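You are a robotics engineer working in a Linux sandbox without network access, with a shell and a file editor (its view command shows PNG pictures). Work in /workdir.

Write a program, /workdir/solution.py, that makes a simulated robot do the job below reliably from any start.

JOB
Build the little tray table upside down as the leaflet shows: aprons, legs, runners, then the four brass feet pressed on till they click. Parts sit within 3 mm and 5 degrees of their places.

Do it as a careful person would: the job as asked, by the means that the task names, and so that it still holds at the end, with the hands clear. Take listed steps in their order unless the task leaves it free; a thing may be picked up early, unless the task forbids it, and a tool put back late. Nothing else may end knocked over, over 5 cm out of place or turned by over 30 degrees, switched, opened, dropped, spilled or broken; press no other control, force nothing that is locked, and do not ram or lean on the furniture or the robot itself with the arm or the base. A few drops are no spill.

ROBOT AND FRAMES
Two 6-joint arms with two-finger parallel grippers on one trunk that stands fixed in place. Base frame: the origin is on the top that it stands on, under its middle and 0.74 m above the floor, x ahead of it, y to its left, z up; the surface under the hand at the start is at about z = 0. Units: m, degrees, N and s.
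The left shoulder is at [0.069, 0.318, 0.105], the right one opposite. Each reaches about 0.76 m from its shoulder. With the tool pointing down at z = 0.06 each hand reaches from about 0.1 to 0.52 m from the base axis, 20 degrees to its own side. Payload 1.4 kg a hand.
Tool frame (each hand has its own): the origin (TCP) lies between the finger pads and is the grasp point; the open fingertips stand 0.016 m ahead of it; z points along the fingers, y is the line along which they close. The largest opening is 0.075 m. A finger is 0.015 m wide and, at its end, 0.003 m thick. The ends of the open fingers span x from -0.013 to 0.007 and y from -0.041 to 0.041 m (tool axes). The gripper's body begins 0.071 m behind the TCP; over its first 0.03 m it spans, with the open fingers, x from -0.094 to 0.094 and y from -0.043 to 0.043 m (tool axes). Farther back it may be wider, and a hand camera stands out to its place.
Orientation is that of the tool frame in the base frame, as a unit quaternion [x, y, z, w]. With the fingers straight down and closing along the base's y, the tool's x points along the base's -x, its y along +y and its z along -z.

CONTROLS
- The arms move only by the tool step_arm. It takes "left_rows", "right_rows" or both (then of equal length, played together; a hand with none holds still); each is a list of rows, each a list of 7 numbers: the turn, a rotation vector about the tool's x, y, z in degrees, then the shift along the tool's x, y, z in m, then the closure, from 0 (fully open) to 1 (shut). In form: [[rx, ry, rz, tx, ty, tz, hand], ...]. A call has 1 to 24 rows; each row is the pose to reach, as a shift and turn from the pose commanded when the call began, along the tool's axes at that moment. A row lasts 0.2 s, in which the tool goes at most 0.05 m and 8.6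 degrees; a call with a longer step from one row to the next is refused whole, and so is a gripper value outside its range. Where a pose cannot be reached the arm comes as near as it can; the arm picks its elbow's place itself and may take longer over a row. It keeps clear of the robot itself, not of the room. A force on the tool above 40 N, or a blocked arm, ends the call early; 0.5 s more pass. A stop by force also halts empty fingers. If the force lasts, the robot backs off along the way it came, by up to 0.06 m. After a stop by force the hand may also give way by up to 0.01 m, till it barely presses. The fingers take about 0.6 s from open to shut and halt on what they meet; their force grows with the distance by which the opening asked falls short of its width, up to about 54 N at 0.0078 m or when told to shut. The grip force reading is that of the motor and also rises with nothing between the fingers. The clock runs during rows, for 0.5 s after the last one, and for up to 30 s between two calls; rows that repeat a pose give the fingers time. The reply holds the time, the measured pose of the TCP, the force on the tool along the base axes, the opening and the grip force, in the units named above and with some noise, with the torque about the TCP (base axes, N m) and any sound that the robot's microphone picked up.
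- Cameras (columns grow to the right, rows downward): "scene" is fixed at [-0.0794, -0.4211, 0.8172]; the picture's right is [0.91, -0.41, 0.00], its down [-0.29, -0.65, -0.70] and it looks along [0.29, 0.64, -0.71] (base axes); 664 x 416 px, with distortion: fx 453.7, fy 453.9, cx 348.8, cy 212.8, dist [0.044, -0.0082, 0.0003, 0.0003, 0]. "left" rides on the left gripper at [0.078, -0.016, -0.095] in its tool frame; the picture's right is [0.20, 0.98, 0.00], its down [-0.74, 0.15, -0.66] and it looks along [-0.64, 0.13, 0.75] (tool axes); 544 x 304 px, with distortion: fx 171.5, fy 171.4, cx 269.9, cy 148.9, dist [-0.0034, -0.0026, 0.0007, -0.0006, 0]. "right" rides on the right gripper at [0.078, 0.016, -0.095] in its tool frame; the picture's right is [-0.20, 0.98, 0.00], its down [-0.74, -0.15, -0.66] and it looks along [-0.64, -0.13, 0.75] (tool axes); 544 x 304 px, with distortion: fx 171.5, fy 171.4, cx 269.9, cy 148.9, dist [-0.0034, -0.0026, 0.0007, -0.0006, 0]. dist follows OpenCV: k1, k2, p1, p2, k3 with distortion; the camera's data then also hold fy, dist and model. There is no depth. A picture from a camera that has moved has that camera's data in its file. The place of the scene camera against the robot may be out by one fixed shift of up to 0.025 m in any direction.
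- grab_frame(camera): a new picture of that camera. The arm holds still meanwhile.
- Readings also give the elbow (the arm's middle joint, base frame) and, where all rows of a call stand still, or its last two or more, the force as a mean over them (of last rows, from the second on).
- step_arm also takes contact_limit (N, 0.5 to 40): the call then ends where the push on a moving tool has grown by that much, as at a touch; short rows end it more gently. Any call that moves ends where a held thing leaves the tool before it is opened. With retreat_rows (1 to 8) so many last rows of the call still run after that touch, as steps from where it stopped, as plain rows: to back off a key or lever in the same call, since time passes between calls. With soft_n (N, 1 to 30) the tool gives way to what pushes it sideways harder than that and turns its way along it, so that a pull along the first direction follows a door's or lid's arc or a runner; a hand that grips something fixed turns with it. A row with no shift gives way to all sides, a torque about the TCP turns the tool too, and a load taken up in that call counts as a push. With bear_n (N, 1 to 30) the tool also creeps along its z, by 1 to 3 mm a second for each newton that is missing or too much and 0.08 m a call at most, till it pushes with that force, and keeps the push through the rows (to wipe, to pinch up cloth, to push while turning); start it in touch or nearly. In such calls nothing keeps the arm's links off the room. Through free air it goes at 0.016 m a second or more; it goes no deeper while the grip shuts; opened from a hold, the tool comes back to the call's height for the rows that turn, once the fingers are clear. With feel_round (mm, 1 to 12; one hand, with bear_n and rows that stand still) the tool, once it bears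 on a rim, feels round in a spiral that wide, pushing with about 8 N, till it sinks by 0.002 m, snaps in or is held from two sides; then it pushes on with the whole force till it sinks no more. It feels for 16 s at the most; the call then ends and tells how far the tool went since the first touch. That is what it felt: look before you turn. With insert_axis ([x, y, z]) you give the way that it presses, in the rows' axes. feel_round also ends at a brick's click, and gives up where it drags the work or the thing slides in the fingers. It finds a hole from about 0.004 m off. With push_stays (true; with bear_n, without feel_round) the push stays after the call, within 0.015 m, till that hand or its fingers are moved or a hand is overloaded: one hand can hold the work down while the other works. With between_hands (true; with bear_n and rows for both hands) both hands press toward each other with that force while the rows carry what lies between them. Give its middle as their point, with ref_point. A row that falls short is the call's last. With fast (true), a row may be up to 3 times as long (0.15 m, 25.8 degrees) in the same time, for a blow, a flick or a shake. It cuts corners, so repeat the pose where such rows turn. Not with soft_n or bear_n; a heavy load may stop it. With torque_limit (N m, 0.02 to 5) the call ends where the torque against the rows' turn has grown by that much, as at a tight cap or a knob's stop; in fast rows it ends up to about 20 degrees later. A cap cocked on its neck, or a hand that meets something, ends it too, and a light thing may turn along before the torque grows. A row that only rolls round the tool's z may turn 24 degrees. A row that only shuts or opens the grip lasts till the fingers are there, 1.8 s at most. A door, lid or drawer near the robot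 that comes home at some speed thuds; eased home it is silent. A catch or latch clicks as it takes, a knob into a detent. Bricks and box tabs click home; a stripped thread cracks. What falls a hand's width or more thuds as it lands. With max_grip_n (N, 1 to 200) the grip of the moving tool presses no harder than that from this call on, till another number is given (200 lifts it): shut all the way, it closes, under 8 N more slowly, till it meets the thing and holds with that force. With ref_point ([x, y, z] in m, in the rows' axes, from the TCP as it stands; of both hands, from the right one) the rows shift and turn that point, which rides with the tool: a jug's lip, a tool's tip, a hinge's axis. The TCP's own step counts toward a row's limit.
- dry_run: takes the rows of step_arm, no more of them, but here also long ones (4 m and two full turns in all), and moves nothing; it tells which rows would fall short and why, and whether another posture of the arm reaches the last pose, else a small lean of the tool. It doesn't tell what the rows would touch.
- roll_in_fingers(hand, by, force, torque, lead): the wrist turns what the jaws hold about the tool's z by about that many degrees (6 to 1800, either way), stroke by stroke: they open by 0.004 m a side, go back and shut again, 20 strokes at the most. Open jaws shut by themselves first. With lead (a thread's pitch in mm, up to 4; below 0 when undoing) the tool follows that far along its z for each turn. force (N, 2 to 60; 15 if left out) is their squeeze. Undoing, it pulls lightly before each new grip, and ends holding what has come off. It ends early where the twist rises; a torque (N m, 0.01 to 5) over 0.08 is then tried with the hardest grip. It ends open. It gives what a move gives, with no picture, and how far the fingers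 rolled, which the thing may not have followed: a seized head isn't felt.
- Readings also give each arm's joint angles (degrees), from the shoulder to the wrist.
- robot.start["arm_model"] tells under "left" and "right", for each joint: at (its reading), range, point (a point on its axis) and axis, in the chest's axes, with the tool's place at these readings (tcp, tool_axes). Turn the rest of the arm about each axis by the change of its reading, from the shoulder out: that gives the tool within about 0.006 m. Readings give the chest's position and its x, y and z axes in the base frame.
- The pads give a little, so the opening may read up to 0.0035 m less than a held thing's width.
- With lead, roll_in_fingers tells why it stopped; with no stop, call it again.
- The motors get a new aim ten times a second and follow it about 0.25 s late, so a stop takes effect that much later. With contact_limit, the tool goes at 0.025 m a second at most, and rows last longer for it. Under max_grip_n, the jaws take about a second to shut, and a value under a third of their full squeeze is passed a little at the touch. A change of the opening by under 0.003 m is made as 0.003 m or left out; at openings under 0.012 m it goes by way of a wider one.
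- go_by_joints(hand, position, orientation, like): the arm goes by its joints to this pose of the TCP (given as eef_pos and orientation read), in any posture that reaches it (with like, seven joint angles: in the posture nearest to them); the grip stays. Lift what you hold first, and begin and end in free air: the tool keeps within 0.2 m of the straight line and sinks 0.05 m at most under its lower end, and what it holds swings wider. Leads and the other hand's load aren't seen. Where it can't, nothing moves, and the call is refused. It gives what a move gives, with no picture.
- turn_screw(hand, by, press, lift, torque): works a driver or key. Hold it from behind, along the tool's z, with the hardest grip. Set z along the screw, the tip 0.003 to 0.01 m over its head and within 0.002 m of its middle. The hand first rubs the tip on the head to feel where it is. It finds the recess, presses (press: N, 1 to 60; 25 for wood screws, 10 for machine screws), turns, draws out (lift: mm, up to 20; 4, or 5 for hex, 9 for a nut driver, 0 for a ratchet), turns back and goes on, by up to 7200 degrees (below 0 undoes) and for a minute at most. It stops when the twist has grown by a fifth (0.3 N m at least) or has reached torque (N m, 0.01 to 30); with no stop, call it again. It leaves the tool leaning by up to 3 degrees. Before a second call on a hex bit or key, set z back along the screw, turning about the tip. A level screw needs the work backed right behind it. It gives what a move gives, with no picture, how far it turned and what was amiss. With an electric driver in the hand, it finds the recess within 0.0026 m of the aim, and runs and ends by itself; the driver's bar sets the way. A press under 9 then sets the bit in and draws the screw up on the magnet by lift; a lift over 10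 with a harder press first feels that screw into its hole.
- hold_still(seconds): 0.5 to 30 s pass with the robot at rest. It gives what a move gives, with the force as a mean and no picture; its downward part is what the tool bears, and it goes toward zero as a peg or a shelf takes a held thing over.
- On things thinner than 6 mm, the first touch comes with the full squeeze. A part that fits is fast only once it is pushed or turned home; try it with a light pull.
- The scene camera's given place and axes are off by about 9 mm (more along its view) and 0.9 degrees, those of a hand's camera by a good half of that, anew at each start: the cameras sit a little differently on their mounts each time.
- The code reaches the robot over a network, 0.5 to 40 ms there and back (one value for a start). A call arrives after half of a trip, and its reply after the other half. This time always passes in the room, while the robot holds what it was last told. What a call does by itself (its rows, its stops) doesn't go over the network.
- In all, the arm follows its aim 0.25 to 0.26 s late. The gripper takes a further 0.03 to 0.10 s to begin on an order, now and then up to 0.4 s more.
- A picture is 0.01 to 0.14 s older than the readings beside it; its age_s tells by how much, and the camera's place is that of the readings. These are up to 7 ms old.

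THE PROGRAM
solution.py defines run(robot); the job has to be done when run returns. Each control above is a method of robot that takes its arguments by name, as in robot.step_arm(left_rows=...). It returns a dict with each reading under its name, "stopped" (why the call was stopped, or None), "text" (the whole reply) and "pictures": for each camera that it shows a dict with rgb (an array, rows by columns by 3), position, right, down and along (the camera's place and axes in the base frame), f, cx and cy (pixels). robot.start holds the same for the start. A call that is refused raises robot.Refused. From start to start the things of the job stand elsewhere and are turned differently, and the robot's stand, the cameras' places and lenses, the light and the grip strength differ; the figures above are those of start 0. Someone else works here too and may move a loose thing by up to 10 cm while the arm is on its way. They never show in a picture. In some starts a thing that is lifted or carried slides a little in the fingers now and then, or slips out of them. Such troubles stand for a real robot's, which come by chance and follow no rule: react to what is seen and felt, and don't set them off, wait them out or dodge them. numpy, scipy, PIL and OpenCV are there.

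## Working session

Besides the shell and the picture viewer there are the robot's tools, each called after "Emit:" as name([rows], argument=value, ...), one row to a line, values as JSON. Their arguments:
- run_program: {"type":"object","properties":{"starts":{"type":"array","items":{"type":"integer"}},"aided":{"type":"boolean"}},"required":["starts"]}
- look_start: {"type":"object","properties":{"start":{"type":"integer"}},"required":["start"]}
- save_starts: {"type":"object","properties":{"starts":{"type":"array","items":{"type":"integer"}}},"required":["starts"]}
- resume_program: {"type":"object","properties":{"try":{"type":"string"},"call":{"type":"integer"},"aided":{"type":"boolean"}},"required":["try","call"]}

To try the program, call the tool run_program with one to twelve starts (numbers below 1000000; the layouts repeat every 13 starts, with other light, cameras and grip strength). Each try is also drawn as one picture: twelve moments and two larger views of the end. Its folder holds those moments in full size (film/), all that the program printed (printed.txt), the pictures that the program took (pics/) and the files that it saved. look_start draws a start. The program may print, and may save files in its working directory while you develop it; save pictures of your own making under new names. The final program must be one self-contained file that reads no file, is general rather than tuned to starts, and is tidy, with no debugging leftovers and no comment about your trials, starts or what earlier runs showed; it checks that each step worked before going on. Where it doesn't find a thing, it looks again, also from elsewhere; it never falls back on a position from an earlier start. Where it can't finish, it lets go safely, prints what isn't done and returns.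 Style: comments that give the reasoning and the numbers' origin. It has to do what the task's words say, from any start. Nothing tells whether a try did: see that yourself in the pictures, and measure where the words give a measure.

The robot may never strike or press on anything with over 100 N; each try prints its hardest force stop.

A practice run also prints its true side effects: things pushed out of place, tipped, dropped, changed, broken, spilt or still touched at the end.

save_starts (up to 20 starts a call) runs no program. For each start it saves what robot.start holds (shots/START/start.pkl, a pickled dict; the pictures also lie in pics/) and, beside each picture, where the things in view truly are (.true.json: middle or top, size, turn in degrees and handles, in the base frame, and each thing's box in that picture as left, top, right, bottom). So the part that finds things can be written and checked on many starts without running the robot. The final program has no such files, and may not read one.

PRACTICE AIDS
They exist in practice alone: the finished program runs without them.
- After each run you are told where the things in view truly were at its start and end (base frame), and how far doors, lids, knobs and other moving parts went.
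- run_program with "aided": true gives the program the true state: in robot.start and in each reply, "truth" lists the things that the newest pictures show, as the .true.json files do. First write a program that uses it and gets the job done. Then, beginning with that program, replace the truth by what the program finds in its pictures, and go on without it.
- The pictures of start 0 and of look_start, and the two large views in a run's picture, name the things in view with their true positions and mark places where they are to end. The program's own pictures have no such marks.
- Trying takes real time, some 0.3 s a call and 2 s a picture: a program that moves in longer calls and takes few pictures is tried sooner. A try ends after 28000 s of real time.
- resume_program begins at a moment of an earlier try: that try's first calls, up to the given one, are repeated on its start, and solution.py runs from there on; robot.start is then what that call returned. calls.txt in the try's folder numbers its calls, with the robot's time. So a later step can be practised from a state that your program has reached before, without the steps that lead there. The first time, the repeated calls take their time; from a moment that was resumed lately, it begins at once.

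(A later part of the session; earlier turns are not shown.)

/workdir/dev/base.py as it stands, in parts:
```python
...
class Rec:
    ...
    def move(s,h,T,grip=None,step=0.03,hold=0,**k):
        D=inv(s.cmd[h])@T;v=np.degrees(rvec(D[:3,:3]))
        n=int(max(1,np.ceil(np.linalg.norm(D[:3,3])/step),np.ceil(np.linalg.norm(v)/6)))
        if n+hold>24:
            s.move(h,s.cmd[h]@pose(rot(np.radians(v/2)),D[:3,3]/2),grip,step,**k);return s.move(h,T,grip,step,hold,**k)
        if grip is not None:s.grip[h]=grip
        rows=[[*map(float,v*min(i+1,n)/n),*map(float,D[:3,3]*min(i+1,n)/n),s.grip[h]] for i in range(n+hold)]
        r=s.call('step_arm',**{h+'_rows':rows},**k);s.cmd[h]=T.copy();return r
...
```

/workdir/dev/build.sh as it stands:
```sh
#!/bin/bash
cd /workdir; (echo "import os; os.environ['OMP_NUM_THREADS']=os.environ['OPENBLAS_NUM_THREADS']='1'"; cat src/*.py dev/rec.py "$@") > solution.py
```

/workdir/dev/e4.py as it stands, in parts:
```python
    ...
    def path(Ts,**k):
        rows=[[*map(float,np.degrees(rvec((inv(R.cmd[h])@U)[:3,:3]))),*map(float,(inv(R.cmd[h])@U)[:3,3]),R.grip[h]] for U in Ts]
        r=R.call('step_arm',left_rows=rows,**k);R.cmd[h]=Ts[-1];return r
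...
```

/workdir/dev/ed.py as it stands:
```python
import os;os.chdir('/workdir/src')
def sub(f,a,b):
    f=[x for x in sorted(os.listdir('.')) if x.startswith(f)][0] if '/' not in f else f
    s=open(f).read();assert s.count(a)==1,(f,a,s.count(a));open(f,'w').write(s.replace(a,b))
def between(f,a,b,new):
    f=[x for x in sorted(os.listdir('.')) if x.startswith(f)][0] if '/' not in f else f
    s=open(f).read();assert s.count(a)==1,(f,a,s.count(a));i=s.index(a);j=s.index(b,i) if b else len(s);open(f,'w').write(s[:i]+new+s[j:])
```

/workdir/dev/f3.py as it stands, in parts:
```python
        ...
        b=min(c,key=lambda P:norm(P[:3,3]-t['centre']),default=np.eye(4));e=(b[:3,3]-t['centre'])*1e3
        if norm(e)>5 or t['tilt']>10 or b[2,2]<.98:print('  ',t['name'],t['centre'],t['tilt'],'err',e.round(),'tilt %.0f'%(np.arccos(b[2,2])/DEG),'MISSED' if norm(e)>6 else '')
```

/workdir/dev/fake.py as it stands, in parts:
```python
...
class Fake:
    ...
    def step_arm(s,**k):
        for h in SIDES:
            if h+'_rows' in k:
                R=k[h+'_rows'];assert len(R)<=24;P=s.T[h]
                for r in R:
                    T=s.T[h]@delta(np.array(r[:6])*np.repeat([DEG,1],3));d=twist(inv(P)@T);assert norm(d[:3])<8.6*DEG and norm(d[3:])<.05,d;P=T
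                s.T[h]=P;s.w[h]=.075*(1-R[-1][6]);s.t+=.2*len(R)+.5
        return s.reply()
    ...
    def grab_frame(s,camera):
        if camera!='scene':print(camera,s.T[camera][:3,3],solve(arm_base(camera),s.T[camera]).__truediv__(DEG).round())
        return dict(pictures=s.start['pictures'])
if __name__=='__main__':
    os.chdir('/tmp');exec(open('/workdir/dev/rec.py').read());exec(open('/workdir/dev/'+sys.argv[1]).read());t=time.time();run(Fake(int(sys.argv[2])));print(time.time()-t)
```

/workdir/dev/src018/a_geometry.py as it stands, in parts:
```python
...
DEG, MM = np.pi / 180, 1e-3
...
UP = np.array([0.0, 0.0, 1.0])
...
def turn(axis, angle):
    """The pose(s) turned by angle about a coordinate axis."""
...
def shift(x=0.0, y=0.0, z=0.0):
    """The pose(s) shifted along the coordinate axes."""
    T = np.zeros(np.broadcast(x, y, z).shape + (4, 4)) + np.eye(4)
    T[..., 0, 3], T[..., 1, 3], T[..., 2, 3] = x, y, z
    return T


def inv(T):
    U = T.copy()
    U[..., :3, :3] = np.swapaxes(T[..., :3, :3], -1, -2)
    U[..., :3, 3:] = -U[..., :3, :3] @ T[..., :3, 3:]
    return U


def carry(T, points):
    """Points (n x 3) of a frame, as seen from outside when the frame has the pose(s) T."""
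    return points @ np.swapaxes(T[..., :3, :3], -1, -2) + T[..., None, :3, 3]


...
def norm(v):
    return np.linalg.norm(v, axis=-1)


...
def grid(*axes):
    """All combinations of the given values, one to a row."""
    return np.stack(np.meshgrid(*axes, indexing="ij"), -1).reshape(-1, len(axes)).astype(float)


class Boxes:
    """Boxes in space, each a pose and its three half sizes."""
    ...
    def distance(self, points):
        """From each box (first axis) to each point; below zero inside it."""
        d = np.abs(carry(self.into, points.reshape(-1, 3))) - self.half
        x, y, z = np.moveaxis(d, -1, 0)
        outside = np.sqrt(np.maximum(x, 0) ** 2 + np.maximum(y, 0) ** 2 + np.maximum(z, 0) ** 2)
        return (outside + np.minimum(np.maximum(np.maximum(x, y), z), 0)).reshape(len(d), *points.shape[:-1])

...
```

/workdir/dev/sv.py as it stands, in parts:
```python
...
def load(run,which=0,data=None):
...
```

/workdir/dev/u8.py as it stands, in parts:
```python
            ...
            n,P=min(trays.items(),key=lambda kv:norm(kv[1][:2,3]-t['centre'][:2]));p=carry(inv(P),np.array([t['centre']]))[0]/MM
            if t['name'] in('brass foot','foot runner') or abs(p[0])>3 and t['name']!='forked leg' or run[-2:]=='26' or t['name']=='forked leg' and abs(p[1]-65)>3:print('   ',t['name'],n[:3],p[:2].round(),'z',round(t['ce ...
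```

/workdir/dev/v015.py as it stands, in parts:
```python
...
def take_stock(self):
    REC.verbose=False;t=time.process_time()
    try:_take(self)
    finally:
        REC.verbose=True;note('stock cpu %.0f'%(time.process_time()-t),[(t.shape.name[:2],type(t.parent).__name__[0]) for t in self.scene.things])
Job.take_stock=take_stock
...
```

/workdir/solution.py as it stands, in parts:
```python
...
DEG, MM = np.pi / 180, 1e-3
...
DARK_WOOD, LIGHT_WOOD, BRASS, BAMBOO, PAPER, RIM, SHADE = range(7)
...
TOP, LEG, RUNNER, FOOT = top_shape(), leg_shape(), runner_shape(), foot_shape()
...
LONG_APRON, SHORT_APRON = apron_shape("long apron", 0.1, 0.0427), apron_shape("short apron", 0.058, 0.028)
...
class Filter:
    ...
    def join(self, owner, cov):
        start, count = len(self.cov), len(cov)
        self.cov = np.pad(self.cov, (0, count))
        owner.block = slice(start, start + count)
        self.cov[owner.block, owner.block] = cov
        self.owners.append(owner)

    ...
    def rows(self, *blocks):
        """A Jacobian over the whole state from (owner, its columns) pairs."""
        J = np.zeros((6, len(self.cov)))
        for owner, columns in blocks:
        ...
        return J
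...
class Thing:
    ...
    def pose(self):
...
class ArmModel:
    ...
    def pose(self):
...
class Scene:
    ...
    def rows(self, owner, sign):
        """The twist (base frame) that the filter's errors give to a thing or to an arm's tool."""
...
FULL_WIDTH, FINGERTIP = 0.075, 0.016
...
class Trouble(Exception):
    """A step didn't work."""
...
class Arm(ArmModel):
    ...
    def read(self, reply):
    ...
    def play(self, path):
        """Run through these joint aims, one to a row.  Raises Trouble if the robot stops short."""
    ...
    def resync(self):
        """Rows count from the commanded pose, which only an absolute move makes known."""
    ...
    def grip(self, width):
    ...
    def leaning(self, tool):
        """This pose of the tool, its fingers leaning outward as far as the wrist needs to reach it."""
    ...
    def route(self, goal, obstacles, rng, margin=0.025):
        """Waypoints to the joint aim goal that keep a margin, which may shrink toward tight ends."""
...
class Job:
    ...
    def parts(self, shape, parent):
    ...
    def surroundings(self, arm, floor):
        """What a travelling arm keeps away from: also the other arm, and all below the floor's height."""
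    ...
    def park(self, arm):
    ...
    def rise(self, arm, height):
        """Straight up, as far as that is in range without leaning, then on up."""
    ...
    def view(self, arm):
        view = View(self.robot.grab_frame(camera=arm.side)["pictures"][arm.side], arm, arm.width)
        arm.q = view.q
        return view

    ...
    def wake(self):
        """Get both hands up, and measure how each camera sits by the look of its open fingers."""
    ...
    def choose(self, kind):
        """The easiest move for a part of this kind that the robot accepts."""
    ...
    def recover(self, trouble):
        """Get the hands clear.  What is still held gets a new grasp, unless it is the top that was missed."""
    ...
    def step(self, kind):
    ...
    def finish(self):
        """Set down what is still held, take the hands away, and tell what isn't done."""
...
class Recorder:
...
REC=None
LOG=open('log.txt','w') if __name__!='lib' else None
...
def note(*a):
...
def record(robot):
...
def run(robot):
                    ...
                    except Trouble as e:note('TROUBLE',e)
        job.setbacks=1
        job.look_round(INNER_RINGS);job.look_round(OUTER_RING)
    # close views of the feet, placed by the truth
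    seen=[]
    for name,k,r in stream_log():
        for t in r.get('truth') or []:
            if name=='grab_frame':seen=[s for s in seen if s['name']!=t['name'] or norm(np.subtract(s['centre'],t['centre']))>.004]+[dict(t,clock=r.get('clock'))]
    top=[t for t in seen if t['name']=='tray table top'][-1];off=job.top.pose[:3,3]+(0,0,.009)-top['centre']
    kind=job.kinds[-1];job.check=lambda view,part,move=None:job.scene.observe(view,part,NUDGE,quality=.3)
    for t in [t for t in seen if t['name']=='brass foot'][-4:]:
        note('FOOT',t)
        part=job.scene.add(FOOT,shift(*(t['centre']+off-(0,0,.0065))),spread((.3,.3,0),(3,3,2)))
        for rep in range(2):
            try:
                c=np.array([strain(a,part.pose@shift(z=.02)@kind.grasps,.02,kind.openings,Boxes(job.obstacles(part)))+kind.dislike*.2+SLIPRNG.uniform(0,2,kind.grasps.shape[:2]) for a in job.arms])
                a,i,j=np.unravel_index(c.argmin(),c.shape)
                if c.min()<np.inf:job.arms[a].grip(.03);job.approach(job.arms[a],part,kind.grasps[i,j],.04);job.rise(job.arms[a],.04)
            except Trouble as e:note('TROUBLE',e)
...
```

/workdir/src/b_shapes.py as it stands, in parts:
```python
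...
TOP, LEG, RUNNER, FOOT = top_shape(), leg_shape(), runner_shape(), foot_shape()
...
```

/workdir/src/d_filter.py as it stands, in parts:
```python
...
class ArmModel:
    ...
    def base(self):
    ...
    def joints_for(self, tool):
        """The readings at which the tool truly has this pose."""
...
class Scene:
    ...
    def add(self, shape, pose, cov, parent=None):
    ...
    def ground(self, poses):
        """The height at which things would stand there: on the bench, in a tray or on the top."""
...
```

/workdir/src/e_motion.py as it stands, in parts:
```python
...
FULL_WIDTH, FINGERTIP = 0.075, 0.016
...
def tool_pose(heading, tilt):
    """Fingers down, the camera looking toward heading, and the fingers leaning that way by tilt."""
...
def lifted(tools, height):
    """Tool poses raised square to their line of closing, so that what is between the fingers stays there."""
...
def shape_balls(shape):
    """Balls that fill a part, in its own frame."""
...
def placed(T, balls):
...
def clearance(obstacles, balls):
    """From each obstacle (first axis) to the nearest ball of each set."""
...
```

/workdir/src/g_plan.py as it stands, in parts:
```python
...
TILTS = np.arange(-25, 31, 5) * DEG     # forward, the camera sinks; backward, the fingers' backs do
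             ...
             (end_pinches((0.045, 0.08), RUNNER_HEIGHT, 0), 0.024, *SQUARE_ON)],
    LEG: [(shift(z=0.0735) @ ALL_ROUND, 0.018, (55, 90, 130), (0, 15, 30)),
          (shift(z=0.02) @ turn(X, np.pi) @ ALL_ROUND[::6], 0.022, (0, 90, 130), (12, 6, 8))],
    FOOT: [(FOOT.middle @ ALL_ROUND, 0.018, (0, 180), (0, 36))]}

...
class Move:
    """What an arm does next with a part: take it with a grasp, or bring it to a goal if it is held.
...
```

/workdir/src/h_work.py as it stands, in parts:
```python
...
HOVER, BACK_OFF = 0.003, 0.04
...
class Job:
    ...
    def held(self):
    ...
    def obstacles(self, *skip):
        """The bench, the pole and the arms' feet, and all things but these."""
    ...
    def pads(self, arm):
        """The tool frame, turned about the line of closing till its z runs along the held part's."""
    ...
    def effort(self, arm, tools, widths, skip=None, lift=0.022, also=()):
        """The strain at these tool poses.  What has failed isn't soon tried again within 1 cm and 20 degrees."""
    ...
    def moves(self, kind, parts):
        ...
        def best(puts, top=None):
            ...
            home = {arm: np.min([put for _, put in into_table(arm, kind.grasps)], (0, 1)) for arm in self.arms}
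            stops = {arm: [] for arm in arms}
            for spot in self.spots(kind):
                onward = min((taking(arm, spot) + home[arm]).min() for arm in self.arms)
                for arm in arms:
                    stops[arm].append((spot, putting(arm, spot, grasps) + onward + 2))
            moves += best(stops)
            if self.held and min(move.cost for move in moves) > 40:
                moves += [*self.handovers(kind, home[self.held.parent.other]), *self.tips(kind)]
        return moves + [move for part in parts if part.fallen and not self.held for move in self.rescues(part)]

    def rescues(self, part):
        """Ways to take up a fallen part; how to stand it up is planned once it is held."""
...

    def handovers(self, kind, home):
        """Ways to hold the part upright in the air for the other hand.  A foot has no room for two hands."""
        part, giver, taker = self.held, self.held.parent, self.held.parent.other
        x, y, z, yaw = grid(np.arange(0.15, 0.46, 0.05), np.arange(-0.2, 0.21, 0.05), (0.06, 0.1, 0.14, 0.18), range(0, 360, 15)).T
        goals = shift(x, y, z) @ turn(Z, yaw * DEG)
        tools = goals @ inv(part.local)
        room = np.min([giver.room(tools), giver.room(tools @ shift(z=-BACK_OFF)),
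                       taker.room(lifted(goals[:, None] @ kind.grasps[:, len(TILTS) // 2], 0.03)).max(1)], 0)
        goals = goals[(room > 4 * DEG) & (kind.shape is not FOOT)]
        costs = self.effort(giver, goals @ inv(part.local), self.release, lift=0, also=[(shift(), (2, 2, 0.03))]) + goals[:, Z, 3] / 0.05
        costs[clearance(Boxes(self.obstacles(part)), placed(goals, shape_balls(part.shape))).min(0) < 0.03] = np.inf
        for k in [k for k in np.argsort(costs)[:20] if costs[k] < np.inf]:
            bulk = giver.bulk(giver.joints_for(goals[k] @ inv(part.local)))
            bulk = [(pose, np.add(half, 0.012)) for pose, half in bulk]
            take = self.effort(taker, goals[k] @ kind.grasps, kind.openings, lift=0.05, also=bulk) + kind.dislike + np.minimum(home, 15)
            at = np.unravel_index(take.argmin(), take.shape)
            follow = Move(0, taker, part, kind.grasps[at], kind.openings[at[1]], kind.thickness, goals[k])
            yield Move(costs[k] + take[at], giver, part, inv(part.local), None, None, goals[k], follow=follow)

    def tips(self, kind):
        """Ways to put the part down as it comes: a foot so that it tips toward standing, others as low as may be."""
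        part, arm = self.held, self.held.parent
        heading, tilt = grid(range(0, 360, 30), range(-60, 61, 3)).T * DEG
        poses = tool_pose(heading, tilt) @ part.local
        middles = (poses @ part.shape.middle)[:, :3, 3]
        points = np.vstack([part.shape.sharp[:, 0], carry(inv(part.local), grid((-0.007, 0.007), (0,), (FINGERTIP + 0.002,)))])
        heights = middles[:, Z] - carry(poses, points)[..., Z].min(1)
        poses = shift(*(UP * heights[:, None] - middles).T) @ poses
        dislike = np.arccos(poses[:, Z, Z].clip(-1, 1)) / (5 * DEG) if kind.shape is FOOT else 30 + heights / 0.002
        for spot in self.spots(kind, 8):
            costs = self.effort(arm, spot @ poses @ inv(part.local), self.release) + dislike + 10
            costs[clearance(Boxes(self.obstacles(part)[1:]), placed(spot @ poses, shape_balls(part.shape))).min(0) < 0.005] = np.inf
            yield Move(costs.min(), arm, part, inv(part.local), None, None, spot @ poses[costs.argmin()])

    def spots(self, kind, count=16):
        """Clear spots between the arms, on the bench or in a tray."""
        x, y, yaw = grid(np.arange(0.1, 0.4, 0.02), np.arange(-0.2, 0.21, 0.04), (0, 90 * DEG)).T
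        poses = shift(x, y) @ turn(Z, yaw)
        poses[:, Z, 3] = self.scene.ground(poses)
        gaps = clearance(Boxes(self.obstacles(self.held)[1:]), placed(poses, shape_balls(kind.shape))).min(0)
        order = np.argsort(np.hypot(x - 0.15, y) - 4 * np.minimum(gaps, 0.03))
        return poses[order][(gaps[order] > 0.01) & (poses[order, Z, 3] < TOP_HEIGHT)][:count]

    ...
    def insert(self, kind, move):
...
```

```bash
cd /workdir/dev && cat > /tmp/e.py <<'E'
import sys;sys.path.insert(0,'/workdir/dev')
from ed import *
sub('g','(55, 90, 130), (0, 15, 30))','(55, 65, 90, 130), (0, 6, 30, 40))')
sub('g','0.018, (0, 180), (0, 36))]','0.018, (0, 55, 70, 85, 140, 150, 165, 180), (0, 3, 8, 25, 30, 36, 55, 55))]')
sub('h','''        return moves + [move for part in parts if part.fallen and not self.held for move in self.rescues(part)]
''','''        stuck = min(move.cost for move in moves) == np.inf
        return moves + [move for part in parts if (part.fallen or stuck) and not self.held for move in self.rescues(part)]
''')
between('h','    def handovers(self','    def spots','''    def handovers(self, kind, home):
        """Ways to hold the part in the air, upright or nearly, for the other hand.  A foot has no room for two."""
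        part, giver, taker = self.held, self.held.parent, self.held.parent.other
        x, y, z, heading, dip = grid(np.arange(0.15, 0.46, 0.05), np.arange(-0.25, 0.26, 0.05), (0.06, 0.1, 0.14, 0.18),
                                     np.arange(0, 360, 15) * DEG, (0, 12 * DEG, 24 * DEG)).T
        ahead = inv(part.local)[:3, Z]
        goals = shift(x, y, z) @ turn(Z, heading) @ turn(Y, dip) @ turn(Z, -np.arctan2(ahead[Y], ahead[X]))
        tools = goals @ inv(part.local)
        room = np.min([giver.room(tools), giver.room(tools @ shift(z=-BACK_OFF)),
                       taker.room(lifted(goals[:, None] @ kind.grasps[:, len(TILTS) // 2], 0.03)).max(1)], 0)
        usable = (room > 4 * DEG) & (kind.shape is not FOOT)
        goals, tools = goals[usable], tools[usable]
        costs = self.effort(giver, tools, self.release, lift=0, also=[(shift(), (2, 2, 0.03))]) + (z / 0.05 + dip / 0.15)[usable]
        costs[clearance(Boxes(self.obstacles(part)), placed(goals, shape_balls(part.shape))).min(0) < 0.025] = np.inf
        for k in [k for k in np.argsort(costs)[:30] if costs[k] < np.inf]:
            bulk = [(pose, np.add(half, 0.012)) for pose, half in giver.bulk(giver.joints_for(tools[k]))]
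            take = self.effort(taker, goals[k] @ kind.grasps, kind.openings, lift=0.05, also=bulk) + kind.dislike + np.minimum(home, 15)
            at = np.unravel_index(take.argmin(), take.shape)
            follow = Move(0, taker, part, kind.grasps[at], kind.openings[at[1]], kind.thickness, goals[k])
            yield Move(costs[k] + take[at], giver, part, inv(part.local), None, None, goals[k], follow=follow)

    def landings(self):
        """Ways to put down a part that is held awkwardly, anywhere near its arm and with the hand at any slant.

        Upright is best.  Failing that, a foot is to tip toward standing, and other parts are to lie low.
        """
        part, arm, others = self.held, self.held.parent, Boxes(self.obstacles(self.held)[1:])
        spots = shift(*grid(np.arange(0.1, 0.5, 0.04), np.arange(-0.6, 0.61, 0.04)).T)
        spots[:, Z, 3] = self.scene.ground(spots)
        free, out = others.distance(spots[:, :3, 3]).min(0), norm((spots - arm.base())[:, :2, 3])
        usable = (free > 0.025) & (out > 0.16) & (out < 0.42)
        spots, crowding = (spots[usable] @ turn(Z, np.arange(0, 360, 30) * DEG)[:, None]).reshape(-1, 4, 4), np.tile(0.1 / free[usable], 12)
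        poses = turn(Y, np.arange(0, 360, 3) * DEG) @ inv(self.pads(arm)) @ part.local
        points = np.vstack([part.shape.sharp[:, 0], carry(inv(part.local), grid((-0.007, 0.007), (0,), (FINGERTIP + 0.002,)))])
        middles, tilts = (poses @ part.shape.middle)[:, :3, 3], np.arccos(poses[:, Z, Z].clip(-1, 1))
        heights = middles[:, Z] - carry(poses, points)[..., Z].min(1)
        poses = shift(*(UP * heights[:, None] - middles).T) @ poses
        dislikes = 10 + np.where(tilts < 2 * DEG, 0, tilts / (3 * DEG) if part.shape is FOOT else 30 + heights / 0.002)
        least = np.inf
        for k in np.argsort(dislikes):
            if dislikes[k] < least - 2 and (poses[k] @ inv(part.local))[Z, Z] < -0.3:
                goals = spots @ poses[k]
                costs = self.effort(arm, goals @ inv(part.local), self.release) + dislikes[k] + crowding
                costs[clearance(others, placed(goals, shape_balls(part.shape))).min(0) < 0.005] = np.inf
                if part.shape is FOOT and tilts[k] > 45 * DEG:      # it will have to be taken again, from its closed end
                    again = spots @ tool_pose(0, np.sign(poses[k, X, Z]) * -33 * DEG) @ turn(Z, (0, np.pi))[:, None]
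                    costs += 10 * (np.max([arm.room(again).max(0) for arm in self.arms], 0) < 5 * DEG)
                least = min(least, costs.min())
                yield Move(costs.min(), arm, part, inv(part.local), None, None, goals[costs.argmin()])

''')
sub('h','*self.tips(kind)]','*self.landings()]')
E
python /tmp/e.py; (timeout 570 python pf.py 1 3 > /tmp/a1.txt 2>&1 & timeout 570 python pf.py 2 3  > /tmp/a2.txt 2>&1; wait); cat /tmp/a1.txt /tmp/a2.txt | cut -c1-200
```

```text
34 long apron [320 127  22] on top take l c12 t0|hand l c5 t90 [ 400 -200  100]|IN r c1 t25 cpu 6
34 short apron [269 -51  19]  take r c13 t15|hand r c3 t78 [350 100  60]|IN l c1 t0 cpu 7
34 leg [285 280  29] on top take l c21 t25|put93 l c47 t28|take l c17 t3|hand l c8 t66 [250  50 100]|IN r c0 t25 cpu 18
34 runner [279 502  17]  take l c11 t0|hand l c18 t90 [ 350 -250  100]|put0 r c7 t15|take l c3 t5|IN l c0 t5 cpu 14
34 foot [266 252  27] on top take l c31 t42|put6 l c16 t44|take l c3 t5|IN l c1 t5 cpu 19
38 long apron [282 290  22] on top take l c17 t0|hand l c4 t90 [ 400 -200  100]|IN r c1 t20 cpu 6
38 short apron [347   0   9]  take r c20 t0|hand r c7 t90 [350 200 100]|IN l c0 t10 cpu 8
38 leg [294 196  29] on top take r c19 t38|put0 r c3 t55|take l c0 t0|IN l c0 t0 cpu 7
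38 runner [223  70  12]  take r c13 t0|hand r c3 t90 [300 200 100]|IN l c0 t10 cpu 15
38 foot [247 436  11]  take l c45 t40|put96 l c46 t44|take l c18 t35|put15 l c18 t40|take l c2 t10|IN l c1 t10 cpu 34
30 long apron [ 280 -271   22] on top take r c11 t0|hand r c18 t78 [200 200  60]|put0 l c3 t5|take r c1 t5|IN r c1 t5 cpu 6
30 short apron [ 259 -430   19]  take r c11 t0|hand r c5 t90 [300 150 100]|IN l c0 t25 cpu 7
30 leg [ 287 -140   29] on top take l c16 t35|put0 l c10 t55|take l c2 t20|IN l c0 t20 cpu 11
30 runner [ 198 -396   25]  take r c12 t0|hand r c17 t90 [400 150 100]|IN l c0 t25 cpu 14
30 foot [258 -33   9]  take l c23 t30|put15 l c17 t45|take r c2 t15|IN r c1 t15 cpu 21
28 long apron [ 356 -343   17]  take r c11 t0|hand r c6 t66 [200  50  60]|IN l c0 t15 cpu 6
28 short apron [ 278 -179   22] on top take r c19 t0|hand r c20 t78 [250 200  60]|put0 l c3 t25|take r c1 t5|IN r c1 t5 cpu 9
28 leg [396 -60  11]  take r c19 t5|hand r c21 t61 [ 300 -100  100]|put0 l c3 t15|take r c0 t0|IN r c0 t0 cpu 15
28 runner [ 173 -102   12]  take r c12 t0|hand r c18 t90 [350 200 100]|put0 l c8 t15|take r c3 t10|IN r c0 t10 cpu 14
28 foot [386 219  14]  take l c16 t35|put9 l c16 t46|take r c2 t10|IN r c1 t10 cpu 12
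26 long apron [324 127  22] on top take l c11 t0|hand l c17 t90 [ 350 -150  100]|IN r c0 t20 cpu 4
26 short apron [424 -70  19]  take r c11 t0|hand r c9 t90 [300 150 100]|IN l c1 t5 cpu 6
26 leg [280 254  29] on top take l c20 t25|put0 l c4 t65|take l c1 t10|IN l c0 t10 cpu 6
26 runner [198 554  25]  take l c11 t0|hand l c17 t90 [ 350 -250  100]|put0 r c7 t10|take l c3 t5|IN l c0 t5 cpu 14
26 foot [227 357  27] on top take l c26 t29|put21 l c21 t44|take l c3 t5|IN l c1 t5 cpu 18
36 long apron [235 232  22] on top take l c14 t25|hand l c11 t90 [ 300 -150  100]|IN r c0 t30 cpu 5
36 short apron [ 270 -261   17]  take r c14 t0|hand r c8 t90 [250 150 100]|IN l c1 t5 cpu 6
36 leg [353 356  26]  take l c23 t25|put93 l c47 t22|take l c15 t38|put0 l c11 t55|take l c0 t5|IN l c0 t5 cpu 17
36 runner [251 374  25]  take l c11 t0|hand l c4 t90 [ 250 -250  100]|IN r c0 t20 cpu 14
36 foot [306 193  27] on top STUCK cpu 9
```

```bash
cd /workdir/dev && cat > /tmp/e.py <<'E'
import sys;sys.path.insert(0,'/workdir/dev')
from ed import *
sub('h','tilts / (3 * DEG) if part.shape is FOOT else','np.maximum(tilts / DEG - 24, 3) / 3 if part.shape is FOOT else')
E
python /tmp/e.py
cat > slip.py <<'E'
# practice only: lets the held part go somewhere along its way
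SLIPRNG=np.random.default_rng(int(time.time()*1e3)%2**31)
def slip(job,arm,aim,floor=0.04,early=0.):
    arm.resync();arm.lag,arm.lag_looks=np.zeros(6),0
    stops=[arm.aim,*arm.route(aim,job.surroundings(arm,floor),job.rng)]
    path=np.vstack([arm.between(a,b,.04) for a,b in zip(stops,stops[1:])])
    k=int(SLIPRNG.integers(int(early*len(path)),len(path)));first=max(0,k-12)
    if first:arm.play(path[:first])
    aims=path[first:k+2];aims=np.vstack([aims,[aims[-1]]*5]);rows=arm.rows(aims,1)
    for r in rows[arm.side+'_rows'][max(0,k-first-1):]:r[6]=1-(arm.width+.02)/FULL_WIDTH
    arm.read(arm.robot.step_arm(**rows));arm.aim=arm.sent=aims[-1]
    note('DROPPED',arm.held.shape.name,k,len(path),arm.held.pose[:3,3]/MM)
    try:
        if arm.pose[Z,3]<.1:job.rise(arm,.03)
    except Trouble:pass
    arm.grip(0)
    raise Trouble('slipped (injected)')
def truthcheck(job):
    try:
        K={'long apron':LONG_APRON,'short apron':SHORT_APRON,'foot runner':RUNNER,'forked leg':LEG,'brass foot':FOOT}
        T=REC.robot_truth()
        top=[t for t in T if t['name']=='tray table top'][0];P=shift(*top['centre'])@turn(Z,top['yaw']*DEG)@shift(z=-.009)
        if (inv(job.top.pose)@P)[0,0]<0:P=P@turn(Z,np.pi)
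        F=P@inv(job.top.pose)
        for t in T:
            sh=K.get(t['name'])
            if sh is None:continue
            b=min([(F@th.pose@sh.middle) for th in job.scene.things if th.shape is sh],key=lambda P:norm(P[:3,3]-t['centre']),default=np.eye(4));e=(b[:3,3]-t['centre'])*1e3
            if norm(e)>7 or t['tilt']>10 or b[2,2]<.98:note('TRUTH',t['name'],t['centre'],t['tilt'],'err',e.round(),'tilt %.0f'%(np.arccos(min(1,b[2,2]))/DEG),'MISSED' if norm(e)>7 else '')
    except Exception as e:note('no truth',repr(e))
_put=Recorder.put
def put(s,name,k,r):
    _put(s,name,k,r)
    if name=='grab_frame':s.__dict__.setdefault('seen',[]).extend(r.get('truth') or [])
Recorder.put=put
def robot_truth(s):
    out=[]
    for t in s.seen[::-1]:
        if not any(o['name']==t['name'] and norm(np.subtract(o['centre'],t['centre']))<.004 for o in out):out.append(t)
    return out
Recorder.robot_truth=robot_truth
_take0=Job.take_stock
def take_stock(self):
    REC.verbose=False;t=time.process_time();REC.seen=[]
    try:_take0(self)
    finally:
        REC.verbose=True;note('stock cpu %.0f'%(time.process_time()-t),''.join(t.shape.name[:2]+type(t.parent).__name__[0]+' ' for t in self.scene.things));truthcheck(self)
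Job.take_stock=take_stock
E
cat > y7.py <<'E'
def run(robot):
    robot=record(robot);job=Job(robot)
    try:
        job.wake();job.take_stock()
        order=[[SHORT_APRON,LEG,FOOT,LONG_APRON,FOOT],[LEG,FOOT,LONG_APRON,SHORT_APRON,FOOT]][int(job.top.pose[Y,3]>0)]
        for shape in order:
            kind=next(k for k in job.kinds if k.shape is shape);job.next_kind=lambda:kind;trouble=None;dropped=False;job.setbacks=0
            for _ in range(12):
                try:
                    if trouble:job.recover(trouble)
                    trouble=None
                    if job.stale and not job.held:job.take_stock()
                    if job.held and not dropped:
                        arm=job.held.parent;dropped=True;move=job.choose(kind);job.park(arm.other)
                        slip(job,arm,arm.joints_for(arm.leaning(shift(z=.05)@move.tools[-1])),early=.3)
                    if dropped and not job.held and not any(p.fallen for p in job.parts(shape,None)):break
                    if job.held and not job.regrasp and shape.tint!=LIGHT_WOOD:job.regrasp=True
                    job.step(kind)
                except (Trouble,robot.Refused) as e:
                    note('SETBACK',e);trouble=e
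                    if job.setbacks>=3:break
            if job.held or trouble:job.finish();job.stale=True
            if job.held:break
    except Exception:
        traceback.print_exc(file=LOG);traceback.print_exc()
    robot.grab_frame(camera='scene')
E
cd /workdir && bash dev/build.sh dev/slip.py dev/y7.py && python -c "
import ast;ast.parse(open('solution.py').read())"; for s in 0 1 2 3 4 5 6 7 8 9 10 11 12; do python - <<E
import json,glob
f=glob.glob('/workdir/shots/$s/pics/*scene*.true.json')
if f:
    d=json.load(open(f[0]));d=d if isinstance(d,list) else d.get('things',d)
    print($s,[t['centre'] for t in d if t['name']=='tray table top'])
E
done
```

```text
0 [[0.295, 0.228, 0.009]]
1 [[0.297, 0.127, 0.009]]
2 [[0.315, -0.204, 0.009]]
3 [[0.289, 0.239, 0.009]]
4 [[0.276, -0.179, 0.009]]
5 [[0.295, 0.13, 0.009]]
6 [[0.26, -0.239, 0.009]]
7 [[0.294, 0.121, 0.009]]
8 [[0.296, 0.25, 0.009]]
9 [[0.245, 0.28, 0.009]]
10 [[0.294, 0.119, 0.009]]
11 [[0.295, 0.23, 0.009]]
12 [[0.295, 0.23, 0.009]]
```

```bash
cd /workdir; ls; ls dev src runs | head -120; wc -l src/*; cat dev/build.sh; cat dev/y7.py; cat dev/slip.py; cat dev/x4.py
```

```text
dev
pics
runs
shots
solution.py
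src
start0
dev:
L
LL
base.py
build.sh
c1.py
c2.py
c3.py
c4.py
cal.pkl
crop.py
d1.py
div.py
e1.py
e2.py
e3.py
e4.py
ed.py
f1.py
f2.py
f3.py
fake.py
k1.py
k2.py
k3.py
k4.py
kin0.py
l1.py
l2.py
lag.npy
legfits.pkl
lib.py
m1.py
m2.py
m3.py
m4.py
m5.py
m6.py
m7.py
meas.pkl
mont.py
multi.py
n1.py
n2.py
n3.py
n4.py
n5.py
n6.py
n7.py
p1.py
p2.py
pf.py
pl.py
r1.py
r2.py
rec.py
rf.py
rs.py
s1.py
show.py
slip.py
src015
src018
sv.py
t.py
t1.py
t2.py
t3.py
t4.py
u1.py
u2.py
u3.py
u4.py
u5.py
u6.py
u7.py
u8.py
u9.py
v015.py
v1.py
v2.py
v3.py
v4.py
v5.py
w1.py
w2.py
w3.py
w4.py
w5.py
x1.py
x2.py
x3.py
x4.py
y1.py
y2.py
y3.py
y4.py
y5.py
y6.py
y7.py
z1.py
z2.py
z3.py
z4.py
z5.py

runs:
002_start2
003_start0
004_start2
005_start1
005_start10
005_start4
006_start1
007_start1
008_start13
008_start14
008_start15
008_start16
008_start17
   187 src/a_geometry.py
   242 src/b_shapes.py
   202 src/c_vision.py
   246 src/d_filter.py
   285 src/e_motion.py
   319 src/f_finding.py
   110 src/g_plan.py
   663 src/h_work.py
  2254 total
#!/bin/bash
cd /workdir; (echo "import os; os.environ['OMP_NUM_THREADS']=os.environ['OPENBLAS_NUM_THREADS']='1'"; cat src/*.py dev/rec.py "$@") > solution.py
def run(robot):
    robot=record(robot);job=Job(robot)
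    try:
        job.wake();job.take_stock()
        order=[[SHORT_APRON,LEG,FOOT,LONG_APRON,FOOT],[LEG,FOOT,LONG_APRON,SHORT_APRON,FOOT]][int(job.top.pose[Y,3]>0)]
        for shape in order:
            kind=next(k for k in job.kinds if k.shape is shape);job.next_kind=lambda:kind;trouble=None;dropped=False;job.setbacks=0
            for _ in range(12):
                try:
                    if trouble:job.recover(trouble)
                    trouble=None
                    if job.stale and not job.held:job.take_stock()
                    if job.held and not dropped:
                        arm=job.held.parent;dropped=True;move=job.choose(kind);job.park(arm.other)
                        slip(job,arm,arm.joints_for(arm.leaning(shift(z=.05)@move.tools[-1])),early=.3)
                    if dropped and not job.held and not any(p.fallen for p in job.parts(shape,None)):break
                    if job.held and not job.regrasp and shape.tint!=LIGHT_WOOD:job.regrasp=True
                    job.step(kind)
                except (Trouble,robot.Refused) as e:
                    note('SETBACK',e);trouble=e
                    if job.setbacks>=3:break
            if job.held or trouble:job.finish();job.stale=True
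            if job.held:break
    except Exception:
        traceback.print_exc(file=LOG);traceback.print_exc()
    robot.grab_frame(camera='scene')
# practice only: lets the held part go somewhere along its way
SLIPRNG=np.random.default_rng(int(time.time()*1e3)%2**31)
def slip(job,arm,aim,floor=0.04,early=0.):
    arm.resync();arm.lag,arm.lag_looks=np.zeros(6),0
    stops=[arm.aim,*arm.route(aim,job.surroundings(arm,floor),job.rng)]
    path=np.vstack([arm.between(a,b,.04) for a,b in zip(stops,stops[1:])])
    k=int(SLIPRNG.integers(int(early*len(path)),len(path)));first=max(0,k-12)
    if first:arm.play(path[:first])
    aims=path[first:k+2];aims=np.vstack([aims,[aims[-1]]*5]);rows=arm.rows(aims,1)
    for r in rows[arm.side+'_rows'][max(0,k-first-1):]:r[6]=1-(arm.width+.02)/FULL_WIDTH
    arm.read(arm.robot.step_arm(**rows));arm.aim=arm.sent=aims[-1]
    note('DROPPED',arm.held.shape.name,k,len(path),arm.held.pose[:3,3]/MM)
    try:
        if arm.pose[Z,3]<.1:job.rise(arm,.03)
    except Trouble:pass
    arm.grip(0)
    raise Trouble('slipped (injected)')
def truthcheck(job):
    try:
        K={'long apron':LONG_APRON,'short apron':SHORT_APRON,'foot runner':RUNNER,'forked leg':LEG,'brass foot':FOOT}
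        T=REC.robot_truth()
        top=[t for t in T if t['name']=='tray table top'][0];P=shift(*top['centre'])@turn(Z,top['yaw']*DEG)@shift(z=-.009)
        if (inv(job.top.pose)@P)[0,0]<0:P=P@turn(Z,np.pi)
        F=P@inv(job.top.pose)
        for t in T:
            sh=K.get(t['name'])
            if sh is None:continue
            b=min([(F@th.pose@sh.middle) for th in job.scene.things if th.shape is sh],key=lambda P:norm(P[:3,3]-t['centre']),default=np.eye(4));e=(b[:3,3]-t['centre'])*1e3
            if norm(e)>7 or t['tilt']>10 or b[2,2]<.98:note('TRUTH',t['name'],t['centre'],t['tilt'],'err',e.round(),'tilt %.0f'%(np.arccos(min(1,b[2,2]))/DEG),'MISSED' if norm(e)>7 else '')
    except Exception as e:note('no truth',repr(e))
_put=Recorder.put
def put(s,name,k,r):
    _put(s,name,k,r)
    if name=='grab_frame':s.__dict__.setdefault('seen',[]).extend(r.get('truth') or [])
Recorder.put=put
def robot_truth(s):
    out=[]
    for t in s.seen[::-1]:
        if not any(o['name']==t['name'] and norm(np.subtract(o['centre'],t['centre']))<.004 for o in out):out.append(t)
    return out
Recorder.robot_truth=robot_truth
_take0=Job.take_stock
def take_stock(self):
    REC.verbose=False;t=time.process_time();REC.seen=[]
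    try:_take0(self)
    finally:
        REC.verbose=True;note('stock cpu %.0f'%(time.process_time()-t),''.join(t.shape.name[:2]+type(t.parent).__name__[0]+' ' for t in self.scene.things));truthcheck(self)
Job.take_stock=take_stock
_take=Job.take_stock
def take_stock(self):
    REC.verbose=False;t=time.process_time()
    try:_take(self)
    finally:
        REC.verbose=True;note('stock cpu %.0f'%(time.process_time()-t),[(t.shape.name[:2],type(t.parent).__name__[0]) for t in self.scene.things])
Job.take_stock=take_stock
_run=run
def run(robot):
    robot=record(robot);t=time.process_time()
    try:_run(robot)
    except Exception:
        traceback.print_exc(file=LOG);traceback.print_exc()
    robot.grab_frame(camera='scene');print('clock',robot.clock,'cpu %.0f'%(time.process_time()-t))
```

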